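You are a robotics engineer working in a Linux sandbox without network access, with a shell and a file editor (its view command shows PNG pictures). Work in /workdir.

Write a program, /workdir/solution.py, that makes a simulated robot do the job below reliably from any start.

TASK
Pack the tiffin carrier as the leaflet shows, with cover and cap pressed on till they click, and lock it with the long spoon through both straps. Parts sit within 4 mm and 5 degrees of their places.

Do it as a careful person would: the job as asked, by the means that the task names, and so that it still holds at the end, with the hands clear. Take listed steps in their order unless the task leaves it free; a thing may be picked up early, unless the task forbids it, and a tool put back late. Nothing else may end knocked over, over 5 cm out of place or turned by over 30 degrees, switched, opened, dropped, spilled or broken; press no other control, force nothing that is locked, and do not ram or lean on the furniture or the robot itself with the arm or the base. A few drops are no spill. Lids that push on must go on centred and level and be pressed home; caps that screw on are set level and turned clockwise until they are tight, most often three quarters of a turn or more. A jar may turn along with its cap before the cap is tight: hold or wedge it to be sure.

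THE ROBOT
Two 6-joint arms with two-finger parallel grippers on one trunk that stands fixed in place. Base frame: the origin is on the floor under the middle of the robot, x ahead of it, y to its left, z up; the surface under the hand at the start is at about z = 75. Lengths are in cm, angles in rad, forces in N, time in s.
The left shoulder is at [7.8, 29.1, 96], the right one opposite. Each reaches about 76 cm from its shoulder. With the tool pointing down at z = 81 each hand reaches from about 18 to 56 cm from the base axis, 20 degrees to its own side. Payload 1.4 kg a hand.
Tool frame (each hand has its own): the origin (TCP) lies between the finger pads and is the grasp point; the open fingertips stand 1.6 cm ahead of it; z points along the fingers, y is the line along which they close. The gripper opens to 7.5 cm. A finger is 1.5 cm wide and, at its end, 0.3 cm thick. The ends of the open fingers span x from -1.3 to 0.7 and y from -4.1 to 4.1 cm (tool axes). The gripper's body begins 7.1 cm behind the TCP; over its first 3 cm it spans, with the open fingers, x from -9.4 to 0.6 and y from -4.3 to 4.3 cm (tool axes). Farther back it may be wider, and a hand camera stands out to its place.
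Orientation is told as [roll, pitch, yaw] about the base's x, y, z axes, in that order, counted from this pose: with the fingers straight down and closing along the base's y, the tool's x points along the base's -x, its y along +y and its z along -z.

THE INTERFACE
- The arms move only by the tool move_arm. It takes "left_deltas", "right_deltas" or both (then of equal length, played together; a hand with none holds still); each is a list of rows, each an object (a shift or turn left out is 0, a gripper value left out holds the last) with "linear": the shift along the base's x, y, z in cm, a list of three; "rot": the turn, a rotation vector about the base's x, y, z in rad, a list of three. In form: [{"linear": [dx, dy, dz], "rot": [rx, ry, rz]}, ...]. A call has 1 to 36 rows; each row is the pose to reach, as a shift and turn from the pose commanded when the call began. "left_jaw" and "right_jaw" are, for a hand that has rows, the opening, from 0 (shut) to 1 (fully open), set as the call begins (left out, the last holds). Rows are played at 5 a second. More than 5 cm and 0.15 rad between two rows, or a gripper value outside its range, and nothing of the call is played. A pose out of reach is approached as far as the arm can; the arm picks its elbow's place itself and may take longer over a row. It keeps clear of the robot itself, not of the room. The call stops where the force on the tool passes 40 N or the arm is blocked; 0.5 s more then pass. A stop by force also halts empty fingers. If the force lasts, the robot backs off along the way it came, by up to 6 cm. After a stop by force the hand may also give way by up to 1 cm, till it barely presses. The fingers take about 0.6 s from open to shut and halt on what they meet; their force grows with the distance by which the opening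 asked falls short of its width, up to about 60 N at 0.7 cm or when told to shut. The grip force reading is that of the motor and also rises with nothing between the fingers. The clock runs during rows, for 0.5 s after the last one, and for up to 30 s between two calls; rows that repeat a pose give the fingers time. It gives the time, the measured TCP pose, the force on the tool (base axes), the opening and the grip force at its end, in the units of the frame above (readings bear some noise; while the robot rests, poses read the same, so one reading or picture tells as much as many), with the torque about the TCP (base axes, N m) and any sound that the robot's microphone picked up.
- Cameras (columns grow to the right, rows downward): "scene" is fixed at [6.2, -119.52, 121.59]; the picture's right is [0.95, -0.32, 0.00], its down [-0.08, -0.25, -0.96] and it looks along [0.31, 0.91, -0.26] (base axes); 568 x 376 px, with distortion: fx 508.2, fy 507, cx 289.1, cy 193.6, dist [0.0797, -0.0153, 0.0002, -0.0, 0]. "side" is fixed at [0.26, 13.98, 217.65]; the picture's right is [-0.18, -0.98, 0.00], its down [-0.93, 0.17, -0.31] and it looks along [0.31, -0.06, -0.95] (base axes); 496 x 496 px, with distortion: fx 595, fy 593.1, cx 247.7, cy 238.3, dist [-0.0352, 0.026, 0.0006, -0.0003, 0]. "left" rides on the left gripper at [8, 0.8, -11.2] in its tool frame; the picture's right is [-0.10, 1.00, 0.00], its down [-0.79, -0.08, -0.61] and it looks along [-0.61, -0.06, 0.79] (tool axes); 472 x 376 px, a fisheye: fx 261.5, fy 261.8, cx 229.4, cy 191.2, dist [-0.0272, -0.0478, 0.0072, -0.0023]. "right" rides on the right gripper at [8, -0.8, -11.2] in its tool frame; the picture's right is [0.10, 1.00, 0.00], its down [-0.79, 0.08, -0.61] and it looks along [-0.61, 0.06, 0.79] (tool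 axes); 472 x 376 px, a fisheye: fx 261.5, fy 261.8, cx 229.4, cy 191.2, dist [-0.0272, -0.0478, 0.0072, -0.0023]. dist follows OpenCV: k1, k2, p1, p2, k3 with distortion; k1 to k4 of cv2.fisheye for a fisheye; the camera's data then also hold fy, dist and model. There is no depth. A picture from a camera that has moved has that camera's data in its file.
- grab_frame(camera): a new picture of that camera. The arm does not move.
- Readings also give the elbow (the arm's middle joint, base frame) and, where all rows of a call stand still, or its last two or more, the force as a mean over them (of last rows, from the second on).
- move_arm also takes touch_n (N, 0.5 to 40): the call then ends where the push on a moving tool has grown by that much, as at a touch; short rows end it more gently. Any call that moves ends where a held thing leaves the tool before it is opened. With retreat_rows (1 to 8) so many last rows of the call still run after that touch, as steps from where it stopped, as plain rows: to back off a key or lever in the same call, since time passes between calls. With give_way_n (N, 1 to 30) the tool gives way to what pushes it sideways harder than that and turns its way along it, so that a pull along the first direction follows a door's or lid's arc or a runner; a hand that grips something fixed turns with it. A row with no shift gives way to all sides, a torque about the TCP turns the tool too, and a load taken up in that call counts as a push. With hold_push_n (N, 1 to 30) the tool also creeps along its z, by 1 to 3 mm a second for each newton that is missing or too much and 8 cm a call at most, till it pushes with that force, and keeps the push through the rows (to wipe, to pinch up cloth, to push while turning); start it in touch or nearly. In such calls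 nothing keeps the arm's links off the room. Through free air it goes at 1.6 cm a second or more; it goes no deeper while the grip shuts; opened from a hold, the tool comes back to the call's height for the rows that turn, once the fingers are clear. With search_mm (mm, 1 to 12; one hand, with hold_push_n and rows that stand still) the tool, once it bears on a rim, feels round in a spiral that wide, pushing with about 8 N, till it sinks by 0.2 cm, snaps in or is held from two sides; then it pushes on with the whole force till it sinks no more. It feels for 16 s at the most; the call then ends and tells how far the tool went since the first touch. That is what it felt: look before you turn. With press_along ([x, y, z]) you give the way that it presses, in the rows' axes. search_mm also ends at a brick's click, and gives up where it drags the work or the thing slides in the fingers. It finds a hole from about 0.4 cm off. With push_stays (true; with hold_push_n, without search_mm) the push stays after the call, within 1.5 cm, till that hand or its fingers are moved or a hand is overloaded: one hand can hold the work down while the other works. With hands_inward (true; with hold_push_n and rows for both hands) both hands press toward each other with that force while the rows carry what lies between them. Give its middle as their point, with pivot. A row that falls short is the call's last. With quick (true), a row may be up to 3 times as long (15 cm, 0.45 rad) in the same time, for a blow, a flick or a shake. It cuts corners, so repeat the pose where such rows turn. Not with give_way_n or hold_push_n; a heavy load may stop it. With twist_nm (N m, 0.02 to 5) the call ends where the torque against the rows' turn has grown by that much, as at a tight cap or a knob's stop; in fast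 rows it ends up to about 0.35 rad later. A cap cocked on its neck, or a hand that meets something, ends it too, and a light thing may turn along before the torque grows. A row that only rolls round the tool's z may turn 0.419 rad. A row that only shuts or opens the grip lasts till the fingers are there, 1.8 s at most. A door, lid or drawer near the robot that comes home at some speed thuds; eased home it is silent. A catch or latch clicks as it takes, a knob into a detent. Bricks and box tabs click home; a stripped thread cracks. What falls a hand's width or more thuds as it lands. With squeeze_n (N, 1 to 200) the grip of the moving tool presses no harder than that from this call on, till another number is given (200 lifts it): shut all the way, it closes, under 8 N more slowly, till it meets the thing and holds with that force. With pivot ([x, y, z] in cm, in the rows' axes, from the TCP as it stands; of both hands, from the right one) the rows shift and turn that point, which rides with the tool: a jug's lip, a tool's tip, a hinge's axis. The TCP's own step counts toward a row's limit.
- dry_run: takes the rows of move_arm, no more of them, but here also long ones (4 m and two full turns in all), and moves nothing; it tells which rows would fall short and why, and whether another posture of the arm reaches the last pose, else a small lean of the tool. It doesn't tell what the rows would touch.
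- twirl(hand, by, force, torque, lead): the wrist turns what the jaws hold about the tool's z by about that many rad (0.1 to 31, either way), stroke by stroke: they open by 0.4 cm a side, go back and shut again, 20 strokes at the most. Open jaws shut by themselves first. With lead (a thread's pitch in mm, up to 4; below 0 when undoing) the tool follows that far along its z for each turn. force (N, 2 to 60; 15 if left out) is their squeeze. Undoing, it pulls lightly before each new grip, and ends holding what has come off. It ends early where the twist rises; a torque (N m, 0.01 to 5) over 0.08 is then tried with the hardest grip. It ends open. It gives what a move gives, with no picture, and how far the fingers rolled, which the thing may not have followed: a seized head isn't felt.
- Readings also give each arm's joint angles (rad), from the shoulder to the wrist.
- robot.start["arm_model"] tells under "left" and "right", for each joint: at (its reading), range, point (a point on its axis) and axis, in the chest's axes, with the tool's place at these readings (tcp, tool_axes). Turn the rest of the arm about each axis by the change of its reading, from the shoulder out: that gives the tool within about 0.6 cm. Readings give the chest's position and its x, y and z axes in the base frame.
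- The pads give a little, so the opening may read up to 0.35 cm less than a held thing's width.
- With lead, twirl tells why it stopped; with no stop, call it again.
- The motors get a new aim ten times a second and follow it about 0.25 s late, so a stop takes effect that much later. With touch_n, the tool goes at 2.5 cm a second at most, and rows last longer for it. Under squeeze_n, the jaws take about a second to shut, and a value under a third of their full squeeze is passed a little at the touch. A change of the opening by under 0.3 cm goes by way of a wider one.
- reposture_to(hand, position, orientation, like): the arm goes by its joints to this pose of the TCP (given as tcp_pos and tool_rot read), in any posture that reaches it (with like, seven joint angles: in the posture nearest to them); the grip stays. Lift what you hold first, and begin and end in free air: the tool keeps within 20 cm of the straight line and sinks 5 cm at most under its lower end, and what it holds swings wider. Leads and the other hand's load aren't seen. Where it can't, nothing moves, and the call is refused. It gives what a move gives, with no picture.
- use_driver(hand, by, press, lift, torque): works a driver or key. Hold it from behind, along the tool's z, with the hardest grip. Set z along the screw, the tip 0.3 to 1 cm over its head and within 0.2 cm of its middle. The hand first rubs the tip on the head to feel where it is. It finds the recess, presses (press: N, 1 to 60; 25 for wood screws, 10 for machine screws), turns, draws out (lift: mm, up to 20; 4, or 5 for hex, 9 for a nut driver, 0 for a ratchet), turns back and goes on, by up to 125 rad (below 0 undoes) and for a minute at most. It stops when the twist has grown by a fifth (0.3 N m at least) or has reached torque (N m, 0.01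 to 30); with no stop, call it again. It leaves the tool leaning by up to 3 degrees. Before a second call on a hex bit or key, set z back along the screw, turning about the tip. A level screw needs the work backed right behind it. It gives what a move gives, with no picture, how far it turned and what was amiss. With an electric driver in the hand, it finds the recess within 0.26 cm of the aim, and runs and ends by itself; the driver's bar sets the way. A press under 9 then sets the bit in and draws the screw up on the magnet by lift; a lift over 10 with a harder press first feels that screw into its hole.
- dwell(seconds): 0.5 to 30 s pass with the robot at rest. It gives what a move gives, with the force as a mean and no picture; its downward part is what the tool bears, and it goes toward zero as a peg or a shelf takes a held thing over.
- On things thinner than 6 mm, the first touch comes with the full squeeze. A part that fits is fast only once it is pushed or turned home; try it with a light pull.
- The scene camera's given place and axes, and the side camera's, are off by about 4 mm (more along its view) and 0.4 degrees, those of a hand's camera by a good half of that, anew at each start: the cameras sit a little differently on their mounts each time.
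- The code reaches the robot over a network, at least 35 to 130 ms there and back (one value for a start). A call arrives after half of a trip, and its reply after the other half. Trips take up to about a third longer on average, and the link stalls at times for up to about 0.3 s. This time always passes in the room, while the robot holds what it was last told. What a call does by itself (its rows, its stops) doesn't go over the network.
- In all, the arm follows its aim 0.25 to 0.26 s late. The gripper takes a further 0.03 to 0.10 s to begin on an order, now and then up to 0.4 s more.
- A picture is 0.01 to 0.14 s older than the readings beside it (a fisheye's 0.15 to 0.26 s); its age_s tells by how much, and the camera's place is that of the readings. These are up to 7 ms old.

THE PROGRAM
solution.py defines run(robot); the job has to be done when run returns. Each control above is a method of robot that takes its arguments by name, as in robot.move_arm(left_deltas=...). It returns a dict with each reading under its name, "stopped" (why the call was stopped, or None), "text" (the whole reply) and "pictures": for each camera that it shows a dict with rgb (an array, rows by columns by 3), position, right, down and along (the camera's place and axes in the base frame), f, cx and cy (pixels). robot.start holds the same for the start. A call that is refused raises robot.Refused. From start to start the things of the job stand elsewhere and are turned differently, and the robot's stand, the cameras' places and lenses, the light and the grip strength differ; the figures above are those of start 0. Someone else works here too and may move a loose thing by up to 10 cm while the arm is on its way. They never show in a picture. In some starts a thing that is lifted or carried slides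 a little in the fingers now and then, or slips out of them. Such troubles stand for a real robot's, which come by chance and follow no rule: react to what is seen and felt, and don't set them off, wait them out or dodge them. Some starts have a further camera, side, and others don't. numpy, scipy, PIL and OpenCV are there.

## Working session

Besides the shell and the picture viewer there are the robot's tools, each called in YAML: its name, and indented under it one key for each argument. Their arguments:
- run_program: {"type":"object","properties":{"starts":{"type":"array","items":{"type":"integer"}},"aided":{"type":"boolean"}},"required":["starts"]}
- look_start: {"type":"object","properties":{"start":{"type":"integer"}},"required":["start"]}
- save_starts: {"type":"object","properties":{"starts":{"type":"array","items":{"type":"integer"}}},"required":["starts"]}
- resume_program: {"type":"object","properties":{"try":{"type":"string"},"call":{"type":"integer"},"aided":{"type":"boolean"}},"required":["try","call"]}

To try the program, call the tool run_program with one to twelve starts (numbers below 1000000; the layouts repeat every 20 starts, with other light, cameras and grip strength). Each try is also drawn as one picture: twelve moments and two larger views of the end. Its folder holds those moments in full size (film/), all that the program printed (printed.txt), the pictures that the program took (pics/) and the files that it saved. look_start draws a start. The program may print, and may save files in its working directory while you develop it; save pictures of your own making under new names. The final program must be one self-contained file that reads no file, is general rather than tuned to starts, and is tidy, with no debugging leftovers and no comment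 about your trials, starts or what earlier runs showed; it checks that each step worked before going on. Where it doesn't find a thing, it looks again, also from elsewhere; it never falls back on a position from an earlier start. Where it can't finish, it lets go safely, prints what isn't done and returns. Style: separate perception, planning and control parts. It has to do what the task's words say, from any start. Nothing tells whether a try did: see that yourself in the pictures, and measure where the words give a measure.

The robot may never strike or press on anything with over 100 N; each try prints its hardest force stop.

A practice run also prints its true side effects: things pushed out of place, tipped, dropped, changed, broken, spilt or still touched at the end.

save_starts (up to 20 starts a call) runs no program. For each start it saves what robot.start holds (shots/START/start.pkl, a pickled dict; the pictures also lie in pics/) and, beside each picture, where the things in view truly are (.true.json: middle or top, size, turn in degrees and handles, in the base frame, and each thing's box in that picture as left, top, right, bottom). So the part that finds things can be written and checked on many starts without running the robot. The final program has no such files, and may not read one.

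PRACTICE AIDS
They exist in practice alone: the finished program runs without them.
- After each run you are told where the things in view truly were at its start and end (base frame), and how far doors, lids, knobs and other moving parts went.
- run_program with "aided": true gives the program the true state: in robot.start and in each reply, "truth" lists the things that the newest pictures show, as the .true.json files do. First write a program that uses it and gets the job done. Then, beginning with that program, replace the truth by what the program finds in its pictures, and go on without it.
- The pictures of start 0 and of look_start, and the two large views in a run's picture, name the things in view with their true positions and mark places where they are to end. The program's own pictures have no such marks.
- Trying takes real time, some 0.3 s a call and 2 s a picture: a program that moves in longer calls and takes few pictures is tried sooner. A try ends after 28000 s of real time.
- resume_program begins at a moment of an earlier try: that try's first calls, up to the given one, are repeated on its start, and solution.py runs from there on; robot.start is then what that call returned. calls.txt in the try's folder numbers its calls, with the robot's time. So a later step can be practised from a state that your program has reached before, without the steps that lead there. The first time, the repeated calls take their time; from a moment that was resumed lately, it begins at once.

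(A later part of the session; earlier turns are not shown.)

```bash
cd /workdir; cat src/f_world.py src/g_find.py
```

```text
# ======================================================================================
# Perception 3: one Kalman filter for the arms' hidden errors and the poses of all things.
# ======================================================================================

HANDS = ('left', 'right')


def spread_of(shift, rise, tilt, yaw):
    return np.diag(np.square([shift, shift, rise, tilt, tilt, yaw]))


class Posture:
    """What an arm reads at one moment, and the side from which each joint came."""

    def __init__(self, joints, side, opening, load=0.0):
        self.joints, self.side, self.opening, self.load = np.array(joints), np.array(side), opening, load


class View:
    """A hand camera's picture with the postures of both arms."""

    def __init__(self, picture, postures):
        self.picture, self.hand, self.postures = picture, picture.camera, postures


class World:
    """Poses are kept in the axes of a parent: the room (None), a hand or another thing."""
    OFFSET, SAG, PLAY, DRIFT, MOUNT, BASE = (slice(6 * i, 6 * i + 6) for i in range(6))
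    ERRORS = np.array([[0, 0, 0, 0, 0, 0], [0, 0.8, 1.0, 1.8, 4, 0], [-2.6, -1.0, -0.6, -0.4, -1.4, -0.4],
                       [0, 0, 0, 0, 0, 0], [0, 0, 0, -3, 0, 0], [0, 0, 0, 0, -15, 0]]).ravel() * 1e-3
    DOUBTS = np.array([[10, 10, 10, 35, 30, 42], [0, 0.7, 0.8, 2.5, 2.5, 2.5], [0.5, 0.5, 0.5, 0.6, 0.6, 0.6],
                       [0.8, 0.8, 1, 1.3, 1.3, 1.3], [170, 170, 200, 4, 4, 4], [1100, 800, 500, 5, 7, 0]]).ravel() * 1e-3
    FLOOR = spread_of(0.025, 0.04, 0.005, 0.004)

    def __init__(self, kinematics, mounts, postures):
        self.kinematics, self.mounts, self.postures = kinematics, mounts, dict(postures)
        self.errors = {hand: self.ERRORS.copy() for hand in HANDS}
        self.index = {hand: slice(36 * i, 36 * i + 36) for i, hand in enumerate(HANDS)}
        self.index.update({name: slice(72 + 6 * i, 78 + 6 * i) for i, name in enumerate(SHAPES)})
        self.spread = np.diag(np.concatenate([self.DOUBTS, self.DOUBTS, np.zeros(6 * len(SHAPES))]) ** 2)
        self.local, self.parent = {}, {}
        for hand in HANDS:
            ahead = pose(kinematics[hand].base + (32, 0, -11), TOOL_DOWN)
            self.postures[hand] = Posture(kinematics[hand].solve(ahead), np.zeros(6), 0)
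            self.tell(None, hand, ahead, (0.4, 0.4, 0.4, 1, 1, 1))
        self.postures = dict(postures)

    def copy(self):
        other = copy.copy(self)
        other.postures = dict(self.postures)
        other.errors = {hand: errors.copy() for hand, errors in self.errors.items()}
        other.spread, other.local, other.parent = self.spread.copy(), dict(self.local), dict(self.parent)
        return other

    def adopt(self, other):
        self.__dict__.update(other.__dict__)

    def assume(self, postures):
        """The arms are now in these postures; the unexplained part of their errors fades with the way gone."""
        for hand, posture in postures.items():
            way = np.linalg.norm(posture.joints - self.postures[hand].joints)
            kept = np.exp(-way / 0.4 - (0.08 if way > 1e-4 else 0))
            drift = np.arange(len(self.spread))[self.index[hand]][self.DRIFT]
            self.errors[hand][self.DRIFT] *= kept
            self.spread[drift] *= kept
            self.spread[:, drift] *= kept
            self.spread[drift, drift] += (1 - kept ** 2) * self.DOUBTS[self.DRIFT] ** 2
            self.postures[hand] = posture

    def _causes(self, hand, posture):
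        torques = self.kinematics[hand].weight_torques(posture.joints, posture.load)
        return np.hstack([np.eye(6), np.diag(torques), np.diag(posture.side), np.eye(6)])

    def joint_error(self, hand, posture=None):
        return self._causes(hand, posture or self.postures[hand]) @ self.errors[hand][:24]

    def true_joints(self, hand):
        return self.postures[hand].joints + self.joint_error(hand)

    def mount(self, hand):
        return twisted(self.mounts[hand], self.errors[hand][self.MOUNT])

    def stand(self, hand):
        """Carries poses from the axes of the arm's own model into the room."""
        foot = pose(self.kinematics[hand].base)
        return twisted(foot, self.errors[hand][self.BASE]) @ inverse(foot)

    def pose(self, name):
        """The pose in the room of a thing or a hand."""
        if name is None:
            return np.eye(4)
        if name in HANDS:
            return self.stand(name) @ self.kinematics[name].tool(self.true_joints(name))
        return self.pose(self.parent[name]) @ self.local[name]

    def camera(self, hand):
        return self.pose(hand) @ self.mount(hand)

    def _slope(self, name):
        """How the twist of a pose follows from the filter's unknowns."""
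        if name in self.local:
            slope = adjoint(inverse(self.local[name])) @ self._slope(self.parent[name])
            slope[:, self.index[name]] += np.eye(6)
            return slope
        slope = np.zeros((6, len(self.spread)))
        if name is not None:
            arm, joints, own = self.kinematics[name], self.true_joints(name), slope[:, self.index[name]]
            own[:, :24] = arm.jacobian(joints) @ self._causes(name, self.postures[name])
            own[:, self.BASE] = adjoint(inverse(arm.tool(joints)) @ pose(arm.base))
        return slope

    def _between(self, base, name):
        relative = inverse(self.pose(base)) @ self.pose(name)
        return relative, self._slope(name) - adjoint(inverse(relative)) @ self._slope(base)

    def between(self, base, name):
        """A thing's pose in the axes of another, with its covariance."""
        relative, slope = self._between(base, name)
        return relative, slope @ self.spread @ slope.T

    def _from_camera(self, hand, name):
        relative, slope = self._between(hand, name)
        relative = inverse(self.mount(hand)) @ relative
        slope[:, self.index[hand]][:, self.MOUNT] -= adjoint(inverse(relative))
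        return relative, slope

    def put(self, name, local, spread, parent=None):
        """Starts a thing afresh."""
        index = self.index[name]
        self.spread[index] = self.spread[:, index] = 0
        self.spread[index, index] = spread
        self.local[name], self.parent[name] = local, parent

    def turn_about(self, name, yaw):
        """Turns a thing's estimate about its own upright axis."""
        change, index = upright((0, 0, 0), yaw), self.index[name]
        lever = adjoint(inverse(change))
        self.local[name] = self.local[name] @ change
        self.spread[index] = lever @ self.spread[index]
        self.spread[:, index] = self.spread[:, index] @ lever.T

    def over_boards(self, points):
        """How far inside the nearest board's edge each point is."""
        inside = np.full(np.shape(points)[:-1], -np.inf)
        for board in BOARDS:
            if board in self.local:
                off = np.abs(apply(inverse(self.local[board]), points)[..., :2]) - BOARD_HALF
                inside = np.maximum(inside, -np.linalg.norm(np.maximum(off, 0), axis=-1) - np.minimum(off.max(-1), 0))
        return inside

    def beyond_boards(self, points):
        """How far each point is beyond the far edges of the boards."""
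        ends = np.array([apply(self.local[board], SHAPES[board].solids[0].points) for board in BOARDS])
        order = np.argsort(ends[:, :, 1].mean(1))
        return points[..., 0] - np.interp(points[..., 1], ends[order, :, 1].mean(1), ends[order, :, 0].max(1))

    def rest_pose(self, name, place):
        """How a thing would rest here; None where it may lean on a board's edge."""
        inside = self.over_boards(apply(place, X[None] * ([[-8], [7]] if name == 'spoon' else 0)))
        level = upright((*place[:2, 3], TABLE + BOARD * (inside.min() > 1.0)), yaw_of(place))
        if name in BOARDS or (name == 'frame' and inside.min() <= 1.0):
            return upright((*place[:2, 3], TABLE), yaw_of(place))
        if name == 'spoon' and place[2, 3] > TABLE + SPOON_REST - 0.45:
            return upright((*place[:2, 3], TABLE + SPOON_REST), yaw_of(place))
        if inside.min() <= 1.0 and inside.max() >= -RADII[name] - 0.7:
            return None
        return level @ SPOON_LYING if name == 'spoon' else level

    def settle(self, name):
        """Takes in that a thing rests on the table or a board, unless it plainly does not."""
        place, spread = self.between(None, name)
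        rest = self.rest_pose(name, place)
        if rest is not None and abs(rest[2, 3] - place[2, 3]) < 0.1 + 3 * np.sqrt(spread[2, 2]) and tilt_of(place) < 0.15:
            self.tell(None, name, rest, (9, 9, 0.03, 0.003, 0.003, 9))

    def lower(self, name, doubt):
        """A thing has dropped onto what is below it, within this many cm of straight down."""
        place = upright((*self.pose(name)[:2, 3], TABLE), yaw_of(self.pose(name)))
        rest = self.rest_pose(name, place)
        self.put(name, place if rest is None else rest, spread_of(doubt, doubt / 3, doubt / 10, doubt / 5))

    def topmost(self, name):
        """The highest of the parts that stand on a thing, or the thing itself."""
        return max([name] + [self.topmost(child) for child in self.children(name) if child != 'spoon'], key=lambda part: self.pose(part)[2, 3])

    def children(self, name):
        return [child for child, parent in self.parent.items() if parent == name]

    def held(self):
        return [name for name, parent in self.parent.items() if parent in HANDS]

    def attach(self, name, parent):
        """From now on the thing rides with this parent."""
        relative, slope = self._between(parent, name)
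        change = np.eye(len(self.spread))
        change[self.index[name]] = slope
        self.spread = change @ self.spread @ change.T
        self.local[name], self.parent[name] = relative, parent

    def shake(self, name, size):
        """The thing may have slid or rocked by about this many cm, in the fingers or on what it stands on."""
        if self.parent[name] in HANDS:
            lever = adjoint(inverse(self.local[name]))
            spread = lever @ spread_of(size, size, size / 4, size / 4) @ lever.T
        else:
            spread = spread_of(size, size / 3, size / 12, size / 5)
        self.spread[self.index[name], self.index[name]] += spread

    def _correct(self, slope, pull, shrink):
        cross = self.spread @ slope.T
        step = cross @ pull
        self.spread -= cross @ shrink @ cross.T
        self.spread = (self.spread + self.spread.T) / 2
        for hand in HANDS:
            self.errors[hand] += step[self.index[hand]]
        for name in self.local:
            self.local[name] = twisted(self.local[name], step[self.index[name]])

    def tell(self, base, name, relative, doubts):
        """Takes in that a thing has this pose in the axes of another, each twist component within its doubt."""
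        expected, slope = self._between(base, name)
        shrink = np.linalg.inv(slope @ self.spread @ slope.T + np.diag(np.square(doubts)))
        self._correct(slope, shrink @ twist_between(expected, relative), shrink)

    def hider(self, hand, but=None):
        """Tells which points, in the camera's axes, lie behind a gripper or a thing."""
        camera = self.camera(hand)
        blockers = [(Shape([], hand_solids(self.postures[h].opening)[:7 if h == hand else None]), self.pose(h)) for h in HANDS]
        blockers += [(SHAPES[name], self.pose(name)) for name in self.local if name != but and name not in BOARDS]

        def hidden(points):
            behind = np.zeros(len(points), bool)
            for shape, place in blockers:
                seen_from = inverse(place) @ camera
                behind |= shape.hides(apply(seen_from, points), seen_from[:3, 3], margin=0.2)
            return behind
        return hidden

    def fit(self, view, name):
        """Fits a thing where the filter expects it; None if too little of it would be in sight."""
        expected, slope = self._from_camera(view.hand, name)
        margin = -250 if name in BOARDS else -70
        if expected[2, 3] < 0 or not view.picture.holds(view.picture.project(expected[:3, 3]), margin):
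            return None
        spread = slope @ self.spread @ slope.T + self.FLOOR
        hidden = self.hider(view.hand, name)
        fit = fit_shape(view.picture, SHAPES[name], expected, spread, hidden)
        if fit is None or fit.count < 20:
            return None
        off = twist_between(expected, fit.relative)
        fit.surprise = float(off @ np.linalg.solve(spread, off))
        fit.likeness = view.picture.likeness(SHAPES[name], fit.relative, hidden)
        return fit

    def accept(self, view, name, fit):
        expected, slope = self._from_camera(view.hand, name)
        spread = slope @ self.spread @ slope.T + self.FLOOR
        pull = np.linalg.solve(spread, twist_between(expected, fit.relative))
        self._correct(slope, pull, np.linalg.solve(np.eye(6) + fit.information @ spread, fit.information))


# ======================================================================================
# Perception 4: searching whole pictures for a thing, and testing each lead in all views.
# ======================================================================================

class Layer:
    """A picture laid onto a level plane, with its edges as complex numbers of doubled direction."""

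    def __init__(self, picture, camera, z, step, nearer=0.0):
        self.picture, self.step = picture, step
        self.places = np.stack(np.meshgrid(np.arange(14, 74, step), camera[1, 3] + np.arange(-42, 42, step), [z], indexing='ij'), -1)[:, :, 0]
        self.rays = self.places - camera[:3, 3]
        pixels = picture.project((self.rays - nearer * unit(self.rays * (1, 1, 0))) @ camera[:3, :3])
        self.seen = picture.holds(pixels) & (np.linalg.norm(self.rays, axis=-1) < -3.2 * self.rays[..., 2])
        self.rgb = np.maximum(picture.sample(pixels, picture.smooth), 0)

    def edges(self, blur):
        log = np.log(self.rgb + 25)
        slope = cv2.Sobel(log, -1, 0, 1, scale=0.25) + 1j * cv2.Sobel(log, -1, 1, 0, scale=0.25)
        doubled = (slope * slope).mean(-1)
        field = doubled / (np.abs(doubled) + 0.05 ** 2) * self.seen
        return (cv2.GaussianBlur(field.real, (0, 0), blur) + 1j * cv2.GaussianBlur(field.imag, (0, 0), blur)).astype(np.complex64)

    def colour(self, patch):
        return (patch.likeness(self.picture.tones(self.rgb)) * self.seen).astype(np.float32)

    def uprights(self):
        """Edges that run toward the point under the camera, as those of upright things do."""
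        across = -np.exp(-2j * np.arctan2(self.rays[..., 1], self.rays[..., 0]))
        return cv2.dilate((self.edges(0.7) * across).real.astype(np.float32), np.ones((3, 3)))


def gathered(field, offsets, factors):
    """At each place, the mean of the field at some offsets (in cells) from it."""
    offsets = np.rint(offsets[:, :2]).astype(int)
    pad = np.abs(offsets).max()
    padded, (rows, columns) = np.pad(field, pad), field.shape
    total = sum(f * padded[i:i + rows, j:j + columns] for (i, j), f in zip(offsets + pad, factors))
    return total.real / len(offsets)


def leads_in(picture, camera, name, top, floor, allowed):
    """The two likeliest poses of a thing, known by its topmost part, at allowed places; in the camera's axes, each with a score."""
    shape, step = SHAPES[top], 0.6 if name in BOARDS else 0.3
    points, normals = shape.sketch
    level = floor + (seat_height(top) - seat_height(name) if top != name else 0)
    layer = Layer(picture, camera, level + points[0, 2], step)
    edges = layer.edges(1.3 if name in BOARDS else 0.7)
    patches = [patch for patch in shape.patches if patch.normals[0, 2] > 0.5]
    colours = [Layer(picture, camera, level + patch.points[0, 2], step).colour(patch) for patch in patches]

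    def score_at(yaw):
        R = turn(Z * yaw).T / step
        factors = np.exp(-2j * (np.arctan2(normals[:, 1], normals[:, 0]) + yaw)).astype(np.complex64)
        score = np.maximum(gathered(edges, points @ R, factors), 0)
        for patch, colour in zip(patches, colours):
            score *= gathered(colour, patch.points @ R, itertools.repeat(1))
        return score

    if name == 'frame':
        plate, yaws = cv2.dilate(score_at(0), np.ones((3, 3))), np.arange(0, np.pi, 0.1)
        straps = np.mean([Layer(picture, camera, TABLE + z, step).uprights() for z in np.arange(2, 14, 2.2)], 0)
        offsets = [turn(Z * yaw)[:, 0] * np.mean(STRAP_FACES) / step for yaw in yaws]
        scores = [plate * np.minimum(gathered(straps, o[None], [1]), gathered(straps, -o[None], [1])) for o in offsets]
    else:
        yaws = np.arange(0, np.pi if name in BOARDS else 2 * np.pi if name == 'spoon' else 0.01, 0.07)
        scores = [score_at(yaw) for yaw in yaws]
    best, headings, leads = np.max(scores, 0) * allowed(layer.places), np.argmax(scores, 0), []
    if name in TINS:
        best *= 0.4 + cv2.blur(Layer(picture, camera, floor + 1.2, step, TIN_RADIUS).colour(shape.patches[-1]), (3, 3))
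    for _ in range(2):
        cell = np.unravel_index(np.argmax(best), best.shape)
        place = layer.places[cell]
        leads.append((float(best[cell]), inverse(camera) @ upright((place[0], place[1], floor), yaws[headings[cell]])))
        best[np.linalg.norm(layer.places - place, axis=-1) < (15 if name in BOARDS else 3)] = 0
    return leads


GOOD = 0.55


def agreement(fit):
    """From 0 to 1: how well a fit's edges agree with the picture and its pose with what was expected."""
    return 0.0 if fit is None else fit.share() * min(1.0, 25 / (fit.surprise + 1e-9))


def quality(fit):
    """The same, counting the colours too."""
    return 0.0 if fit is None else agreement(fit) * min(1.0, fit.likeness / 0.4)


class Finder:
    MOST_LEADS = 10

    def __init__(self, world):
        self.world = world

    def find(self, name, views, near=None):
        """Searches the views for a thing, if need be only around a place; tells whether it was found."""
        world, leads = self.world.copy(), []
        top = world.topmost(name) if name in world.local else name
        for view, (floor, allowed) in itertools.product(views, self._grounds(name, near)):
            world.assume(view.postures)
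            found = leads_in(view.picture, world.camera(view.hand), name, top, floor, allowed)
            leads += [(score, view, relative) for score, relative in found if score > 0.02]
        leads.sort(key=lambda lead: -lead[0])
        best, most, explained = None, 0.15, []
        for score, view, relative in leads[:self.MOST_LEADS]:
            if sum(self._same(trial, name, view, relative) for trial in explained) >= 2:
                continue
            trial = world.copy()
            evidence = self._test(trial, name, top, view, relative, views)
            if evidence > 0.5:
                explained.append(trial)
            if evidence > most:
                best, most = trial, evidence
        if best is not None:
            best.settle(name)
            best.assume(self.world.postures)
            self.world.adopt(best)
        return best is not None

    def in_carrier(self, name, places):
        """Whether a part at each place would be in or on the carrier, which has to be ready for it."""
        world = self.world
        ready = name in SEATS and all(world.parent.get(part) == SEATS[part][0] for part in ORDER[:ORDER.index(name)])
        reach = 8 if name == 'spoon' else 3
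        return ready & (np.linalg.norm(places[..., :2] - world.pose('frame')[:2, 3], axis=-1) < reach)

    def _grounds(self, name, near):
        """The heights at which a thing may stand, each with a test of the places where it may."""
        floors = [0 if name in BOARDS else SPOON_REST if name == 'spoon' else BOARD / 2] + [0.75] * (name == 'spoon' and near is not None)
        grounds = [(TABLE + floor, functools.partial(self._allowed, name, near)) for floor in floors]
        if near is not None and name != 'frame' and self.in_carrier(name, self.world.pose('frame')[:3, 3]):
            seat = self.world.pose('frame')[2, 3] + seat_height(name)
            highest = STRAP_TOP - TIN_EARS[0] - seat_height(name) if name in TINS else 0 if name == 'spoon' else 2
            grounds += [(seat + rise, functools.partial(self.in_carrier, name)) for rise in np.arange(0, highest + 1, 2)]
        return grounds

    def _allowed(self, name, near, places):
        world = self.world
        allowed = np.ones(places.shape[:-1], bool)
        for other in world.local:
            if (other in BOARDS) == (name in BOARDS) and other not in ('spoon', name) and world.parent[other] is None and near is None:
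                allowed &= np.linalg.norm(places[..., :2] - world.pose(other)[:2, 3], axis=-1) > RADII.get(other, 15)
        if name in BOARDS:
            return allowed
        if near is not None:
            return (np.linalg.norm(places[..., :2] - near[:2], axis=-1) < 20) & (world.beyond_boards(places) < 7)
        return allowed & (world.over_boards(places) > 0 if name == 'spoon' else world.beyond_boards(places) < 4.5)

    @staticmethod
    def _same(trial, name, view, relative):
        trial.assume(view.postures)
        return np.linalg.norm((trial.camera(view.hand) @ relative - trial.pose(name))[:2, 3]) < 3.5

    def _test(self, trial, name, top, view, relative, views):
        """Takes a lead for true and sums up how much the views speak for or against it."""
        trial.assume(view.postures)
        place = trial.camera(view.hand) @ relative
        trial.put(name, place, self._doubt(trial, name, place))
        trial.tell(view.hand, name, inverse(trial.pose(view.hand)) @ place, (0.9, 0.9, 1.5, 1, 1, 0.15))
        if name in EARED or name == 'frame':
            self._turn_to_ears(trial, name, view)
        evidence = 0.0
        for other in sorted(views, key=lambda v: np.linalg.norm(v.picture.given[:3, 3] - place[:3, 3]) * (v is not view)):
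            trial.assume(other.postures)
            for part in dict.fromkeys((top, name)):
                fit = trial.fit(other, part)
                if quality(fit) > GOOD:
                    trial.accept(other, part, fit)
                elif other is view and part == top:
                    return 0.0
                if fit is not None:
                    evidence += (quality(fit) - 0.48) * min(1.0, fit.scan.weight.sum() / 40)
        return evidence

    @staticmethod
    def _doubt(world, name, place):
        rest = world.rest_pose(name, place)
        if name in BOARDS:
            return spread_of(10, 0.02, 0.001, 1)
        if name == 'spoon':
            return spread_of(10, 0.05, 0.005, 1) if abs(place[2, 3] - TABLE - SPOON_REST) < 0.1 else spread_of(10, 0.5, 0.08, 1)
        level = rest is not None and abs(rest[2, 3] - place[2, 3]) < 0.6
        return spread_of(10, 0.5 if place[2, 3] < TABLE + 1 else 0.9, 0.02 if level else 0.2, 0.001 if name in ROUND else 1)

    @staticmethod
    def _turn_to_ears(trial, name, view):
        fit = trial.fit(view, name)
        if fit is None:
            return
        hidden, spread = trial.hider(view.hand, name), spread_of(0.1, 0.1, 0.015, 0.12)
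        fits = [fit_shape(view.picture, SHAPES[name], fit.relative @ upright((0, 0, 0), yaw), spread, hidden)
                for yaw in np.arange(12) * np.pi / 12]
        best = max(filter(None, fits), key=lambda f: f.share() + f.share(EARS), default=fit)
        trial.turn_about(name, yaw_of(inverse(trial.pose(name)) @ trial.camera(view.hand) @ best.relative))
```

```bash
cd /workdir; cat src/h_grips.py src/i_plan.py
```

```text
# ======================================================================================
# Planning 1: where the parts belong, how they can be gripped, and what room they take.
# ======================================================================================

WIDTHS = {'frame': 0.3, 'cover': 2 * KNOB_RADIUS, 'cap': 2 * CAP_RADIUS, 'pot': 2 * POT_RADIUS, 'lid': 0.64,
          'spoon': 2 * BOWL_RADII[1], **{tin: 0.3 for tin in TINS}}
MASSES = {'frame': 0.35, 'dal': 0.21, 'cover': 0.02, 'rice': 0.19, 'bread': 0.1, 'pot': 0.03, 'cap': 0.01, 'lid': 0.08, 'spoon': 0.03}
GRIP_SPARE, RELEASE_SPARE = 2.0, 1.0
SPOON_RESTS = corners((-6, 4.3), np.linspace(-1.6, 1.6, 5), (-0.2, -0.8))


def grip_at(point, heading, lean, tip, roll=0.0):
    """The tool's pose with its pads on a point and its fingertips at a height."""
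    R = tool_axes(heading, lean, roll)
    height = tip + 1.6 * np.cos(lean) + 0.7 * abs(np.sin(lean)) + 2 * abs(np.sin(roll))
    return pose(point + R[:, 2] * (height - point[2]) / R[2, 2], R)


@functools.lru_cache(None)
def grips_of(name):
    """Tool poses in the thing's axes, and a cost for how much less sure each grip is."""
    leans, sides, grips = (0.0, 0.15, 0.3, 0.45, 0.6, 0.75), (np.pi / 2, -np.pi / 2), []
    if name in TINS:
        for side, off, way, lean in itertools.product(sides, (-0.35, -0.17, 0, 0.17, 0.35), sides, leans):
            wall = turn(Z * (side + off)) @ (4.62, 0, 3.3)
            grips.append((grip_at(wall, side + off + way, lean, 2.5), abs(off) + 3 * (lean - 0.3) ** 2))
    elif name in ROUND:
        height, tips = {'cover': (1.0, (0.58,)), 'cap': (0.6, (0.22, 0.4)), 'pot': (1.9, (1.2, 1.6))}[name]
        for heading, lean, tip in itertools.product(np.arange(24) * np.pi / 12, leans, tips):
            grips.append((grip_at(Z * height, heading, lean, tip), 4 * (lean - 0.2) ** 2 + 3 * (tip - tips[0])))
    elif name == 'lid':
        grips = [(grip_at(Z * LID_BAR, way, lean, 2.2), 3 * (lean - 0.2) ** 2) for way in sides for lean in leans]
    elif name == 'frame':
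        for x, way, lean in itertools.product((1, -1), sides, leans + (0.9,)):
            grips.append((grip_at(np.array([x * np.mean(STRAP_FACES), 0, 12.8]), way, lean, 11.6), 3 * (lean - 0.3) ** 2))
    else:
        for way, off, lean, (roll, tip) in itertools.product((np.pi, 0), (0, 0.3, -0.3, 0.55, -0.55), leans[1:],
                                                             ((0, -1.0), (0.15, -1.0), (-0.15, -1.0), (0, -0.5), (0, -0.33))):
            cost = 3 * abs(off) + 6 * abs(roll) + (3 * (lean - 0.45) ** 2 if tip == -1.0 else 1 + 6 * (tip + 0.5) + 3 * lean)
            grips.append((grip_at(BOWL, way + off, lean, tip, roll), cost))
    return np.array([grip for grip, _ in grips]), np.array([cost for _, cost in grips])


@functools.lru_cache(None)
def cloud_of(name):
    """Points on those parts of a thing that a hand could run into."""
    if name == 'frame':
        heights = np.linspace(0.6, STRAP_TOP, 19)
        return np.vstack([corners((5.65, -5.65), (-0.8, 0.8), heights), ring(PLATE_RADIUS, PLATE, 16)])
    if name == 'spoon':
        return np.vstack([spaced((SPOON_TIP, 0, 0.1), (5, 0, 0.1), 0.8), ring(1, 0, 10) * BOWL_RADII + BOWL])
    if name == 'lid':
        return np.vstack([ring(LID_RADIUS, 0.5, 24), corners((6.2, -6.2), (-1.2, 1.2), (0.7,)),
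                          corners((0,), np.linspace(-2.3, 2.3, 6), (2.4, LID_BAR + 0.3))])
    if name in TINS:
        rolls = corners((-2, -1, 0, 1, 2), (-3.1, -2.4, 2.4, 3.1), (1.7,) if name == 'bread' else ()).reshape(-1, 3)
        return np.vstack([ring(TIN_RADIUS, TIN_HEIGHT, 32), ring(TIN_RADIUS, 1.5, 16), corners((6.2, -6.2), (-1.2, 1.2), TIN_EARS[1:]), rolls])
    if name == 'cover':
        return np.vstack([ring(COVER_RADIUS, COVER_HEIGHT, 24), ring(KNOB_RADIUS, KNOB_TOP, 6)])
    return np.vstack([ring(RADII[name], POT_HEIGHT if name == 'pot' else CAP_HEIGHT, 12), ring(RADII[name], 0.3, 6)])


@functools.lru_cache(None)
def bulk_of(name):
    """A convex solid around a thing."""
    points = cloud_of(name)
    outline = points[ConvexHull(points[:, :2]).vertices][::2 if name != 'spoon' else 1]
    ends = points[np.abs(points[:, 0]) > 5.5]
    zs = (-0.5, 0.3) if name == 'spoon' else (0, points[:, 2].max())
    return Block(np.vstack([np.vstack([outline, ends]) * (1, 1, 0) + Z * z for z in zs]))


def spine_of(name):
    """Points within a thing's radius of which all of it lies, seen from above."""
    return spaced((-8, 0, 0), (7.5, 0, 0), 1.5) if name == 'spoon' else np.zeros((1, 3))


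def seat_poses(name):
    """The equally good poses of a part in the axes of what it sits on."""
    yaws = np.arange(24) * np.pi / 12 if name in ROUND else (0, np.pi)
    return np.array([upright((0, 0, 0), yaw) @ pose(SEATS[name][1]) for yaw in yaws])


def seat_error(name, local):
    """How far a part, posed in the axes of what it sits on, is shifted and turned from its seat."""
    miss = min((twist_between(seat, local) for seat in seat_poses(name)), key=lambda twist: np.linalg.norm(twist[3:]))
    return float(np.linalg.norm(miss[:3])), tilt_of(local) if name in ROUND else float(np.linalg.norm(miss[3:]))


def gates_of(name):
    """The narrow places on a part's way in: how far before the seat each comes, and the points of the part that meet it."""
    if name == 'spoon':
        return [(x - SPOON_TIP - SEATS[name][1][0], SPOON_TIP * X[None]) for x in (STRAP_FACES[1], -STRAP_FACES[0])]
    if name in EARED:
        ear = (LID_EARS if name == 'lid' else TIN_EARS)[0]
        return [(STRAP_TOP - ear - seat_height(name), corners((5.6, -5.6), (0,), (ear,)))]
    return [({'cover': TIN_HEIGHT, 'pot': RING_TOP, 'cap': POT_HEIGHT}[name] - SEATS[name][1][2], ring(RADII[name], 0, 8))]


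def run_up(name):
    """The straight way by which a part comes to its seat, from the seat back to its start, in the part's axes."""
    return X * (gates_of(name)[0][0] + 2.0) if name == 'spoon' else Z * (STRAP_TOP + 1.2 - seat_height(name))


# ======================================================================================
# Planning 2: choosing hands, grips, free spots and routes.
# ======================================================================================

def gaps(solids, places, points):
    """For each place of a set of convex solids, about how far the nearest of some points is."""
    centre = places[:, :3, 3].mean(0)
    points = points[np.linalg.norm(points - centre, axis=1) < 24 + np.linalg.norm(places[:, :3, 3] - centre, axis=1).max()]
    if not len(points):
        return np.full(len(places), np.inf)
    local = ((points - places[:, None, :3, 3]) @ places[:, :3, :3]).astype(np.float32).transpose(2, 0, 1)
    nearest = [functools.reduce(np.maximum, (a * local[0] + b * local[1] + c * local[2] + d for a, b, c, d in solid.planes.astype(np.float32)))
               for solid in solids]
    return np.min(nearest, (0, 2))


def vertices(solids, places):
    points = np.vstack([solid.points[solid.hull.vertices] for solid in solids])
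    return points @ places[:, :3, :3].transpose(0, 2, 1) + places[:, None, :3, 3]


def tightness(gap, least, comfortable):
    """No cost where there is comfortable room, 3 at the least room, endless below that."""
    return np.where(gap > least, 3 * np.square(np.clip((comfortable - gap) / (comfortable - least), 0, 1)), np.inf)


def spines(name, poses):
    return spine_of(name) @ poses[:, :3, :3].transpose(0, 2, 1) + poses[:, None, :3, 3]


def free_room(name, poses, points):
    """How far the nearest of some points would be from a thing in each pose."""
    return KDTree(points[:, :2]).query(spines(name, poses)[..., :2])[0].min(1) - RADII[name]


class Transfer:
    """A thing, the hand and grip to take it with, and the pose to bring it to; final if that is its seat."""

    def __init__(self, name, hand, grip, goal, cost, final):
        self.name, self.hand, self.grip, self.goal, self.cost, self.final = name, hand, grip, goal, cost, final


class Planner:
    HOVER = 6.0
    WRIST = Block(corners((-13.2, -1.5), (-3.7, 3.7), (-24, -14)))

    def __init__(self, world):
        self.world = world
        self.fixtures = np.zeros((0, 3))
        self.doubts = {name: np.zeros((len(HANDS), len(grips_of(name)[1]))) for name in WIDTHS}

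    def distrust(self, transfer):
        """Makes the grips that are like one that failed less attractive."""
        alike = np.linalg.norm((grips_of(transfer.name)[0] - transfer.grip)[:, :3, :3], axis=(1, 2)) < 0.4
        self.doubts[transfer.name][HANDS.index(transfer.hand)] += 0.6 * alike

    def joints(self, hand, tools):
        """The true joint angles for tool poses in the room."""
        return self.world.kinematics[hand].solve(inverse(self.world.stand(hand)) @ tools)

    def room(self, hand, tools):
        """How much spare the arm has, in rad at its joints; a centimetre from its own body counts as 0.07."""
        arm = self.world.kinematics[hand]
        return np.minimum(arm.room(self.joints(hand, tools) - self.world.joint_error(hand)), 0.07 * arm.body_gap(tools))

    def strain(self, hand, tools):
        return tightness(self.room(hand, tools), 0.06, 0.35)

    def obstacles(self, but=()):
        world = self.world
        clouds = [apply(world.pose(name), cloud_of(name)) for name in world.local
                  if name not in BOARDS and name not in but and world.parent[name] not in HANDS]
        return np.vstack(clouds + [self.fixtures])

    def floor_gap(self, points):
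        return (points[..., 2] - TABLE - BOARD * (self.world.over_boards(points) > -0.25)).min(-1)

    def trespass(self, points):
        """Beyond the boards stand other things, which are not mapped."""
        beyond = self.world.beyond_boards(points) - 1 - 0.4 * np.maximum(points[..., 2] - TABLE - 10, 0)
        return 0.15 * np.square(np.maximum(beyond, 0)).max(-1)

    def crowding(self, tools, opening, points):
        solids = hand_solids(opening)
        body = vertices(solids[4:], tools)
        return (tightness(gaps(solids, tools, points), 0.2, 1.8) + tightness(self.floor_gap(body), 0.8, 3) + self.trespass(body)
                + tightness(self.floor_gap(vertices(solids[:4], tools)), 0.08, 0.15))

    def grips(self, name):
        """The grips to choose from, with their costs by hand; a held thing has only the one."""
        holder = self.world.parent[name]
        if holder in HANDS:
            return inverse(self.world.local[name])[None], np.array([[0 if hand == holder else np.inf] for hand in HANDS])
        grips, costs = grips_of(name)
        return grips, costs + self.doubts[name]

    def lift(self, name):
        """How far straight up the fingers have to go from a thing to be clear."""
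        return self.HOVER if self.world.parent[name] is None or name == 'spoon' else max(self.HOVER, run_up(name)[2])

    def headroom(self, hand):
        """How far an empty hand should rise to be above the things around it."""
        tool, points = self.world.pose(hand), self.obstacles()
        near = points[np.linalg.norm(points[:, :2] - tool[:2, 3], axis=1) < 7]
        rises = np.arange(0, near[:, 2].max(initial=TABLE + 3) + 3.5 - tool[2, 3], 0.5)
        return max((rise for rise in rises if self.room(hand, shifted(tool, Z * rise)) > 0.02), default=0.0)

    def stands_level(self, name):
        return self.world.parent[name] is None and tilt_of(self.world.pose(name)) < 0.03

    def effort(self, name, places, way, spare, points=None):
        """The cost, by hand, place and grip, of holding a thing anywhere on a straight way (in its axes) from these places."""
        tools = places[:, None] @ self.grips(name)[0]
        ways = (places[:, :3, :3] @ way)[:, None] + 0 * tools[..., :3, 3]
        _, first, back = np.unique(np.round(tools.reshape(-1, 16), 2) + 0.0, axis=0, return_index=True, return_inverse=True)
        shape, tools, ways = tools.shape[:2], tools.reshape(-1, 4, 4)[first], ways.reshape(-1, 3)[first]

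        def at(share, chosen=slice(None)):
            moved = tools[chosen].copy()
            moved[:, :3, 3] += share * ways[chosen]
            return moved
        costs = np.array([np.maximum(self.strain(hand, at(0)), self.strain(hand, at(1))) for hand in HANDS])
        useful = np.isfinite(costs).any(0)
        if points is not None and useful.any():
            shares = np.linspace(0, 1, int(np.linalg.norm(way) / 2.5) + 2)
            costs[:, useful] += np.max([self.crowding(at(share, useful), WIDTHS[name] + spare, points) for share in shares], 0)
        return costs[:, back.ravel()].reshape((2,) + shape)

    def picking(self, name, points):
        """The cost, by hand and grip, of taking a thing up from where it is."""
        costs = self.grips(name)[1]
        if self.world.parent[name] in HANDS:
            return costs
        return costs + self.effort(name, self.world.pose(name)[None], Z * self.lift(name), GRIP_SPARE, points)[:, 0]

    def seating(self, name, points):
        seats = self.world.pose(SEATS[name][0]) @ seat_poses(name)
        return seats, self.effort(name, seats, run_up(name), RELEASE_SPARE, points)

    def _best(self, name, costs, goals, final=False):
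        hand, goal, grip = np.unravel_index(np.argmin(costs), costs.shape)
        cost = float(costs[hand, goal, grip])
        return Transfer(name, HANDS[hand], self.grips(name)[0][grip], goals[goal], cost, final) if np.isfinite(cost) else None

    def to_seat(self, name):
        """The best way to take a part straight to its seat, or None."""
        points = self.obstacles(but=[name])
        seats, costs = self.seating(name, points)
        return self._best(name, costs + self.picking(name, points)[:, None], seats, final=True)

    def to_any(self, name, goals, extra):
        """The best way to put a thing down at one of some goals, each with a cost of its own, or None."""
        if not len(goals):
            return None
        points = self.obstacles(but=[name])
        costs = self.picking(name, points)[:, None] + extra[:, None]
        rough = (costs + self.effort(name, goals, Z * self.HOVER, RELEASE_SPARE)).min((0, 2))
        chosen = np.argsort(rough)[:16]
        return self._best(name, costs[:, chosen] + self.effort(name, goals[chosen], Z * self.HOVER, RELEASE_SPARE, points), goals[chosen])

    def to_spot(self, name, onward=None, shunned=None):
        """The best way to put a thing down on a free spot from which it is easy to go on; onward is that cost by hand and grip."""
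        goals = self.spots(name, 3.0, np.arange(0, 2 * np.pi, np.pi / 2 if name in ROUND else np.pi / 6))
        others = self.obstacles(but=[name])
        if shunned is not None:
            others = np.vstack([others, ring(PLATE_RADIUS + 2, 0, 16) + shunned, shunned])
        crowded = tightness(free_room(name, goals, others), 1.5, 5.0)
        goals, crowded = goals[np.isfinite(crowded)], crowded[np.isfinite(crowded)]
        tools = goals[:, None] @ grips_of(name)[0]
        again = np.array([self.strain(hand, tools) for hand in HANDS]) + grips_of(name)[1] + (0 if onward is None else onward[:, None])
        way = np.linalg.norm(goals[:, :3, 3] - self.world.pose(name)[:3, 3], axis=1)
        return self.to_any(name, goals, again.min((0, 2)) + crowded + 0.02 * way)

    def toward_seat(self, name):
        """The next transfer for a part: to its seat, or else to a spot from which that is easier."""
        for other in set(self.world.held()) - {name}:
            return self.to_spot(other)
        direct = self.to_seat(name)
        if direct and (self.world.parent[name] is not None or direct.cost < (12 if name == 'spoon' else 4)):
            return direct
        relay = self.to_spot(name, self.seating(name, self.obstacles(but=[name]))[1].min(1))
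        if relay and (direct is None or relay.cost + 2 < direct.cost):
            return relay
        return direct or self.clear_around(name)

    def clear_around(self, name):
        """Takes the nearest loose part away from a thing that can't be gripped."""
        place = self.world.pose(name)[:3, 3]
        near = sorted((np.linalg.norm(self.world.pose(other)[:3, 3] - place), other) for other in self.loose() if other not in (name, 'spoon'))
        return next(filter(None, (self.to_spot(other, shunned=place) for distance, other in near if distance < 16)), None)

    def loose(self):
        return [name for name in ORDER if self.world.parent[name] is None]

    def spots(self, name, step, yaws):
        """Poses in which a thing would stand level, on the table or on a board; the spoon's are a little above that."""
        world, radius = self.world, RADII[name] + 0.8
        boards = np.vstack([apply(world.pose(board), SHAPES[board].solids[0].points) for board in BOARDS])
        low, high = boards.min(0) + (2.5, 4, 0), boards.max(0) - (0, 4, 0)
        poses = np.array([upright(place, yaw) for place in corners(*map(np.arange, low[:2], high[:2], (step, step)), (TABLE,)) for yaw in yaws])
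        points = spines(name, poses)
        inside = world.over_boards(points)
        level = (inside > radius).all(1) | (inside < -radius).all(1)
        within = (points[..., :2] >= low[:2] - 0.01).all(-1) & (points[..., 1] < high[1]) & (world.beyond_boards(points) < -radius - 1)
        poses[:, 2, 3] += BOARD * (inside[:, 0] > 0) + 1.15 * (name == 'spoon')
        return poses[level & within.all(1)]

    def station_costs(self, stations):
        """For poses of the frame: how hard it is to bring every part there."""
        total, middle = np.zeros(len(stations)), upright((36, 0, TABLE), np.pi / 2)
        for name in self.loose():
            grips, grip_costs = grips_of(name)
            seats = pose(Z * (seat_height(name) - SEATS[name][1][2])) @ seat_poses(name)[::3 if name in ROUND else 1]
            tools = (middle @ seats)[:, None] @ grips
            fitting = self.crowding(tools.reshape(-1, 4, 4), WIDTHS[name] + RELEASE_SPARE, apply(middle, cloud_of('frame'))).reshape(tools.shape[:2])
            picking = np.minimum(self.picking(name, self.obstacles(but=[name, 'frame'])), grip_costs + (25 if name == 'spoon' else 5))
            easiest = np.full(len(stations), 40.0)
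            for hand, costs in zip(HANDS, picking[:, None] + fitting):
                best = np.argsort(costs.ravel())[:150]
                seat, grip = np.unravel_index(best, costs.shape)
                ends = [stations[:, None] @ (seats[seat] @ pose(share * run_up(name)) @ grips[grip]) for share in (0, 1)]
                easiest = np.minimum(easiest, (costs.ravel()[best] + np.maximum(*(self.strain(hand, end) for end in ends))).min(1))
            total += easiest
        return total

    def toward_station(self):
        """The next transfer that gets the frame to a good place to work at; None once it stands at one."""
        for other in set(self.world.held()) - {'frame'}:
            return self.to_spot(other)
        world, stations = self.world, self.spots('frame', 2.0, np.arange(8) * np.pi / 8)
        rooms = {name: free_room('frame', stations, apply(world.pose(name), cloud_of(name))) for name in self.loose()}
        crowded = sum(np.minimum(tightness(room, 2.0, 4.5), np.inf if name == 'spoon' else 3.0) for name, room in rooms.items())
        stations, crowded = stations[crowded < 7], crowded[crowded < 7]
        *costs, staying = self.station_costs(np.concatenate([stations, world.pose('frame')[None]]))
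        way = np.linalg.norm(stations[:, :3, 3] - world.pose('frame')[:3, 3], axis=1)
        costs = costs + crowded + 1.5 * (stations[:, 2, 3] > TABLE) + 0.05 * way
        move = self.to_any('frame', np.concatenate([stations, stations @ upright((0, 0, 0), np.pi)]), np.tile(costs, 2))
        if self.stands_level('frame') and (move is None or staying < move.cost + 2):
            return None
        for name in self.loose():
            if move and world.parent['frame'] is None and free_room('frame', move.goal[None], apply(world.pose(name), cloud_of(name)))[0] < 2.0:
                return self.to_spot(name, shunned=move.goal[:3, 3])
        return move

    def arm_points(self, hand):
        """Points on a hand, on what it holds and on its forearm."""
        world = self.world
        tool, joints, _ = world.kinematics[hand].chain(world.true_joints(hand))
        links = [spaced(a, b, 3) + side for a, b in zip(joints[2:4], joints[3:5]) for side in 4 * np.vstack([np.eye(3), -np.eye(3)])]
        held = [apply(world.pose(name), cloud_of(name)) for name in world.children(hand)]
        return np.vstack([vertices(hand_solids(world.postures[hand].opening), world.pose(hand)[None])[0], *links, *held])

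    def clearance(self, hand, tools, opening, points):
        """The least room, at each pose, around a hand and what it holds."""
        solids = hand_solids(opening)
        unrolled = np.array([tool @ upright((-4.4, 0, 0), -roll) @ pose(4.4 * X) for tool, roll in zip(tools, self.joints(hand, tools)[:, 5])])
        room = [gaps(solids, tools, points), gaps([self.WRIST], unrolled, points), self.floor_gap(vertices(solids, tools))]
        for name in self.world.children(hand):
            places = tools @ self.world.local[name]
            room += [gaps([bulk_of(name)], places, points), self.floor_gap(vertices([bulk_of(name)], places))]
        return np.min(room, 0)

    def route(self, hand, target, opening):
        """Tool poses from here to a target: up, round the arm's foot and down, as low as the things allow."""
        start, foot = self.world.pose(hand), self.world.kinematics[hand].base
        points = np.vstack([self.obstacles(), self.arm_points(other_hand(hand))])
        (a0, r0, z0, yaw0, tilt0), (a1, r1, z1, yaw1, tilt1) = polar(start, foot), polar(target, foot)
        retilt, best, least = turn_of(tilt0.T @ tilt1), None, np.inf
        ends = np.minimum(self.clearance(hand, np.array([start, target]), opening, points), 1.0)
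        rise = 0.25 if self.world.children(hand) else 0.05
        options = {(max(h, z0), min(r, r0), max(h, z1), min(r, r1)) for h in (0, 85, 88, 91, 94, 97, 100) for r in (99, 44, 36, 28)}
        for cost, (h0, near0, h1, near1) in sorted((rise * (o[0] + o[2]) - 0.05 * (o[1] + o[3]), o) for o in options):
            if cost >= least:
                break
            keys = np.array([[a0, r0, z0, 0], [a0, near0, h0, 0], [a1, near1, h1, 1], [a1, r1, z1, 1]])
            steps = rounded(keys, (40, 1, 1, 1 + 12 * abs(yaw1 - yaw0) + 20 * np.linalg.norm(retilt)))
            tools = np.array([pose((foot[0] + r * np.cos(a), foot[1] + r * np.sin(a), z),
                                   turn(Z * (a + yaw0 + s * (yaw1 - yaw0))) @ tilt0 @ turn(s * retilt)) for a, r, z, s in steps])
            room = self.room(hand, tools)
            if room.min() < min(0.03, room[0] - 0.01, room[-1] - 0.01):
                continue
            along = np.linspace(0, 1, len(tools))
            gap = self.clearance(hand, tools, opening, points)
            wanted = np.minimum(ends[0] + 0.25 * along * len(tools), ends[1] + 0.25 * along[::-1] * len(tools))
            if (gap < np.minimum(wanted, 1.0) - 0.3).any():
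                continue
            cost += 0.6 * np.square(np.maximum(np.minimum(wanted, 3.0) - gap, 0)).sum()
            cost += self.trespass(vertices(hand_solids(opening)[4:], tools)).mean()
            if cost < least:
                best, least = tools, cost
        return best

    def viewpoints(self, hand, point, distance, count=1, across=0 * X, shunned=np.zeros((0, 3))):
        """Tool poses, from different sides, from which the camera sees a point clear of the fingers, if possible across a direction."""
        world, foot = self.world, self.world.kinematics[hand].base
        outward = np.arctan2(*(point - foot)[1::-1])
        tools, costs = [], []
        for yaw, lean, farther in itertools.product(np.linspace(-1.5, 1.5, 11), (0.1, 0.3, 0.5, 0.7), (0, 5, 10, 16)):
            R = tool_axes(outward + yaw, lean)
            tools.append(pose(point - R @ (world.mounts[hand][:3, 3] + (distance + farther) * unit(np.array([-0.27, 0, 1]))), R))
            level = np.linalg.norm(across) * 3 * (0.7 - lean)
            costs.append(0.2 * abs(yaw) + 0.2 * farther + lean + level + 4 * (turn(Z * (outward + yaw))[:, 0] @ across) ** 2)
        tools, chosen = np.array(tools), []
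        points = np.vstack([self.obstacles(), self.arm_points(other_hand(hand)), shunned])
        costs = costs + self.strain(hand, tools) + tightness(self.clearance(hand, tools, world.postures[hand].opening, points), 2, 4)
        costs += 0.2 * np.maximum(24 - np.linalg.norm(tools[:, :2, 3] - foot[:2], axis=1), 0)
        while len(chosen) < count and np.isfinite(costs.min()):
            chosen.append(tools[np.argmin(costs)])
            costs[np.abs(tools[:, :3, 1] @ chosen[-1][:3, 1]) > 0.8] = np.inf
        return chosen


def other_hand(hand):
    return HANDS[hand == HANDS[0]]


def polar(tool, foot):
    """Bearing, distance and height from the arm's foot, the heading beyond that bearing, and the tilt that is left."""
    x, y = tool[:2, 3] - foot[:2]
    bearing, heading = np.arctan2(y, x), np.arctan2(-tool[0, 1], tool[1, 1])
    return bearing, np.hypot(x, y), tool[2, 3], wrap(heading - bearing), turn(-Z * heading) @ tool[:3, :3]


def rounded(keys, scales):
    """Steps of about a centimetre through key points, with the corners rounded."""
    lengths = np.append(0, np.cumsum(np.linalg.norm(np.diff(keys, axis=0) * scales, axis=1) + 1e-6))
    at = np.linspace(0, lengths[-1], int(lengths[-1]) + 3)
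    steps = np.stack([np.interp(at, lengths, column) for column in keys.T], -1)
    for _ in range(3):
        steps[1:-1] = (steps[:-2] + steps[1:-1] + steps[2:]) / 3
    return steps
```

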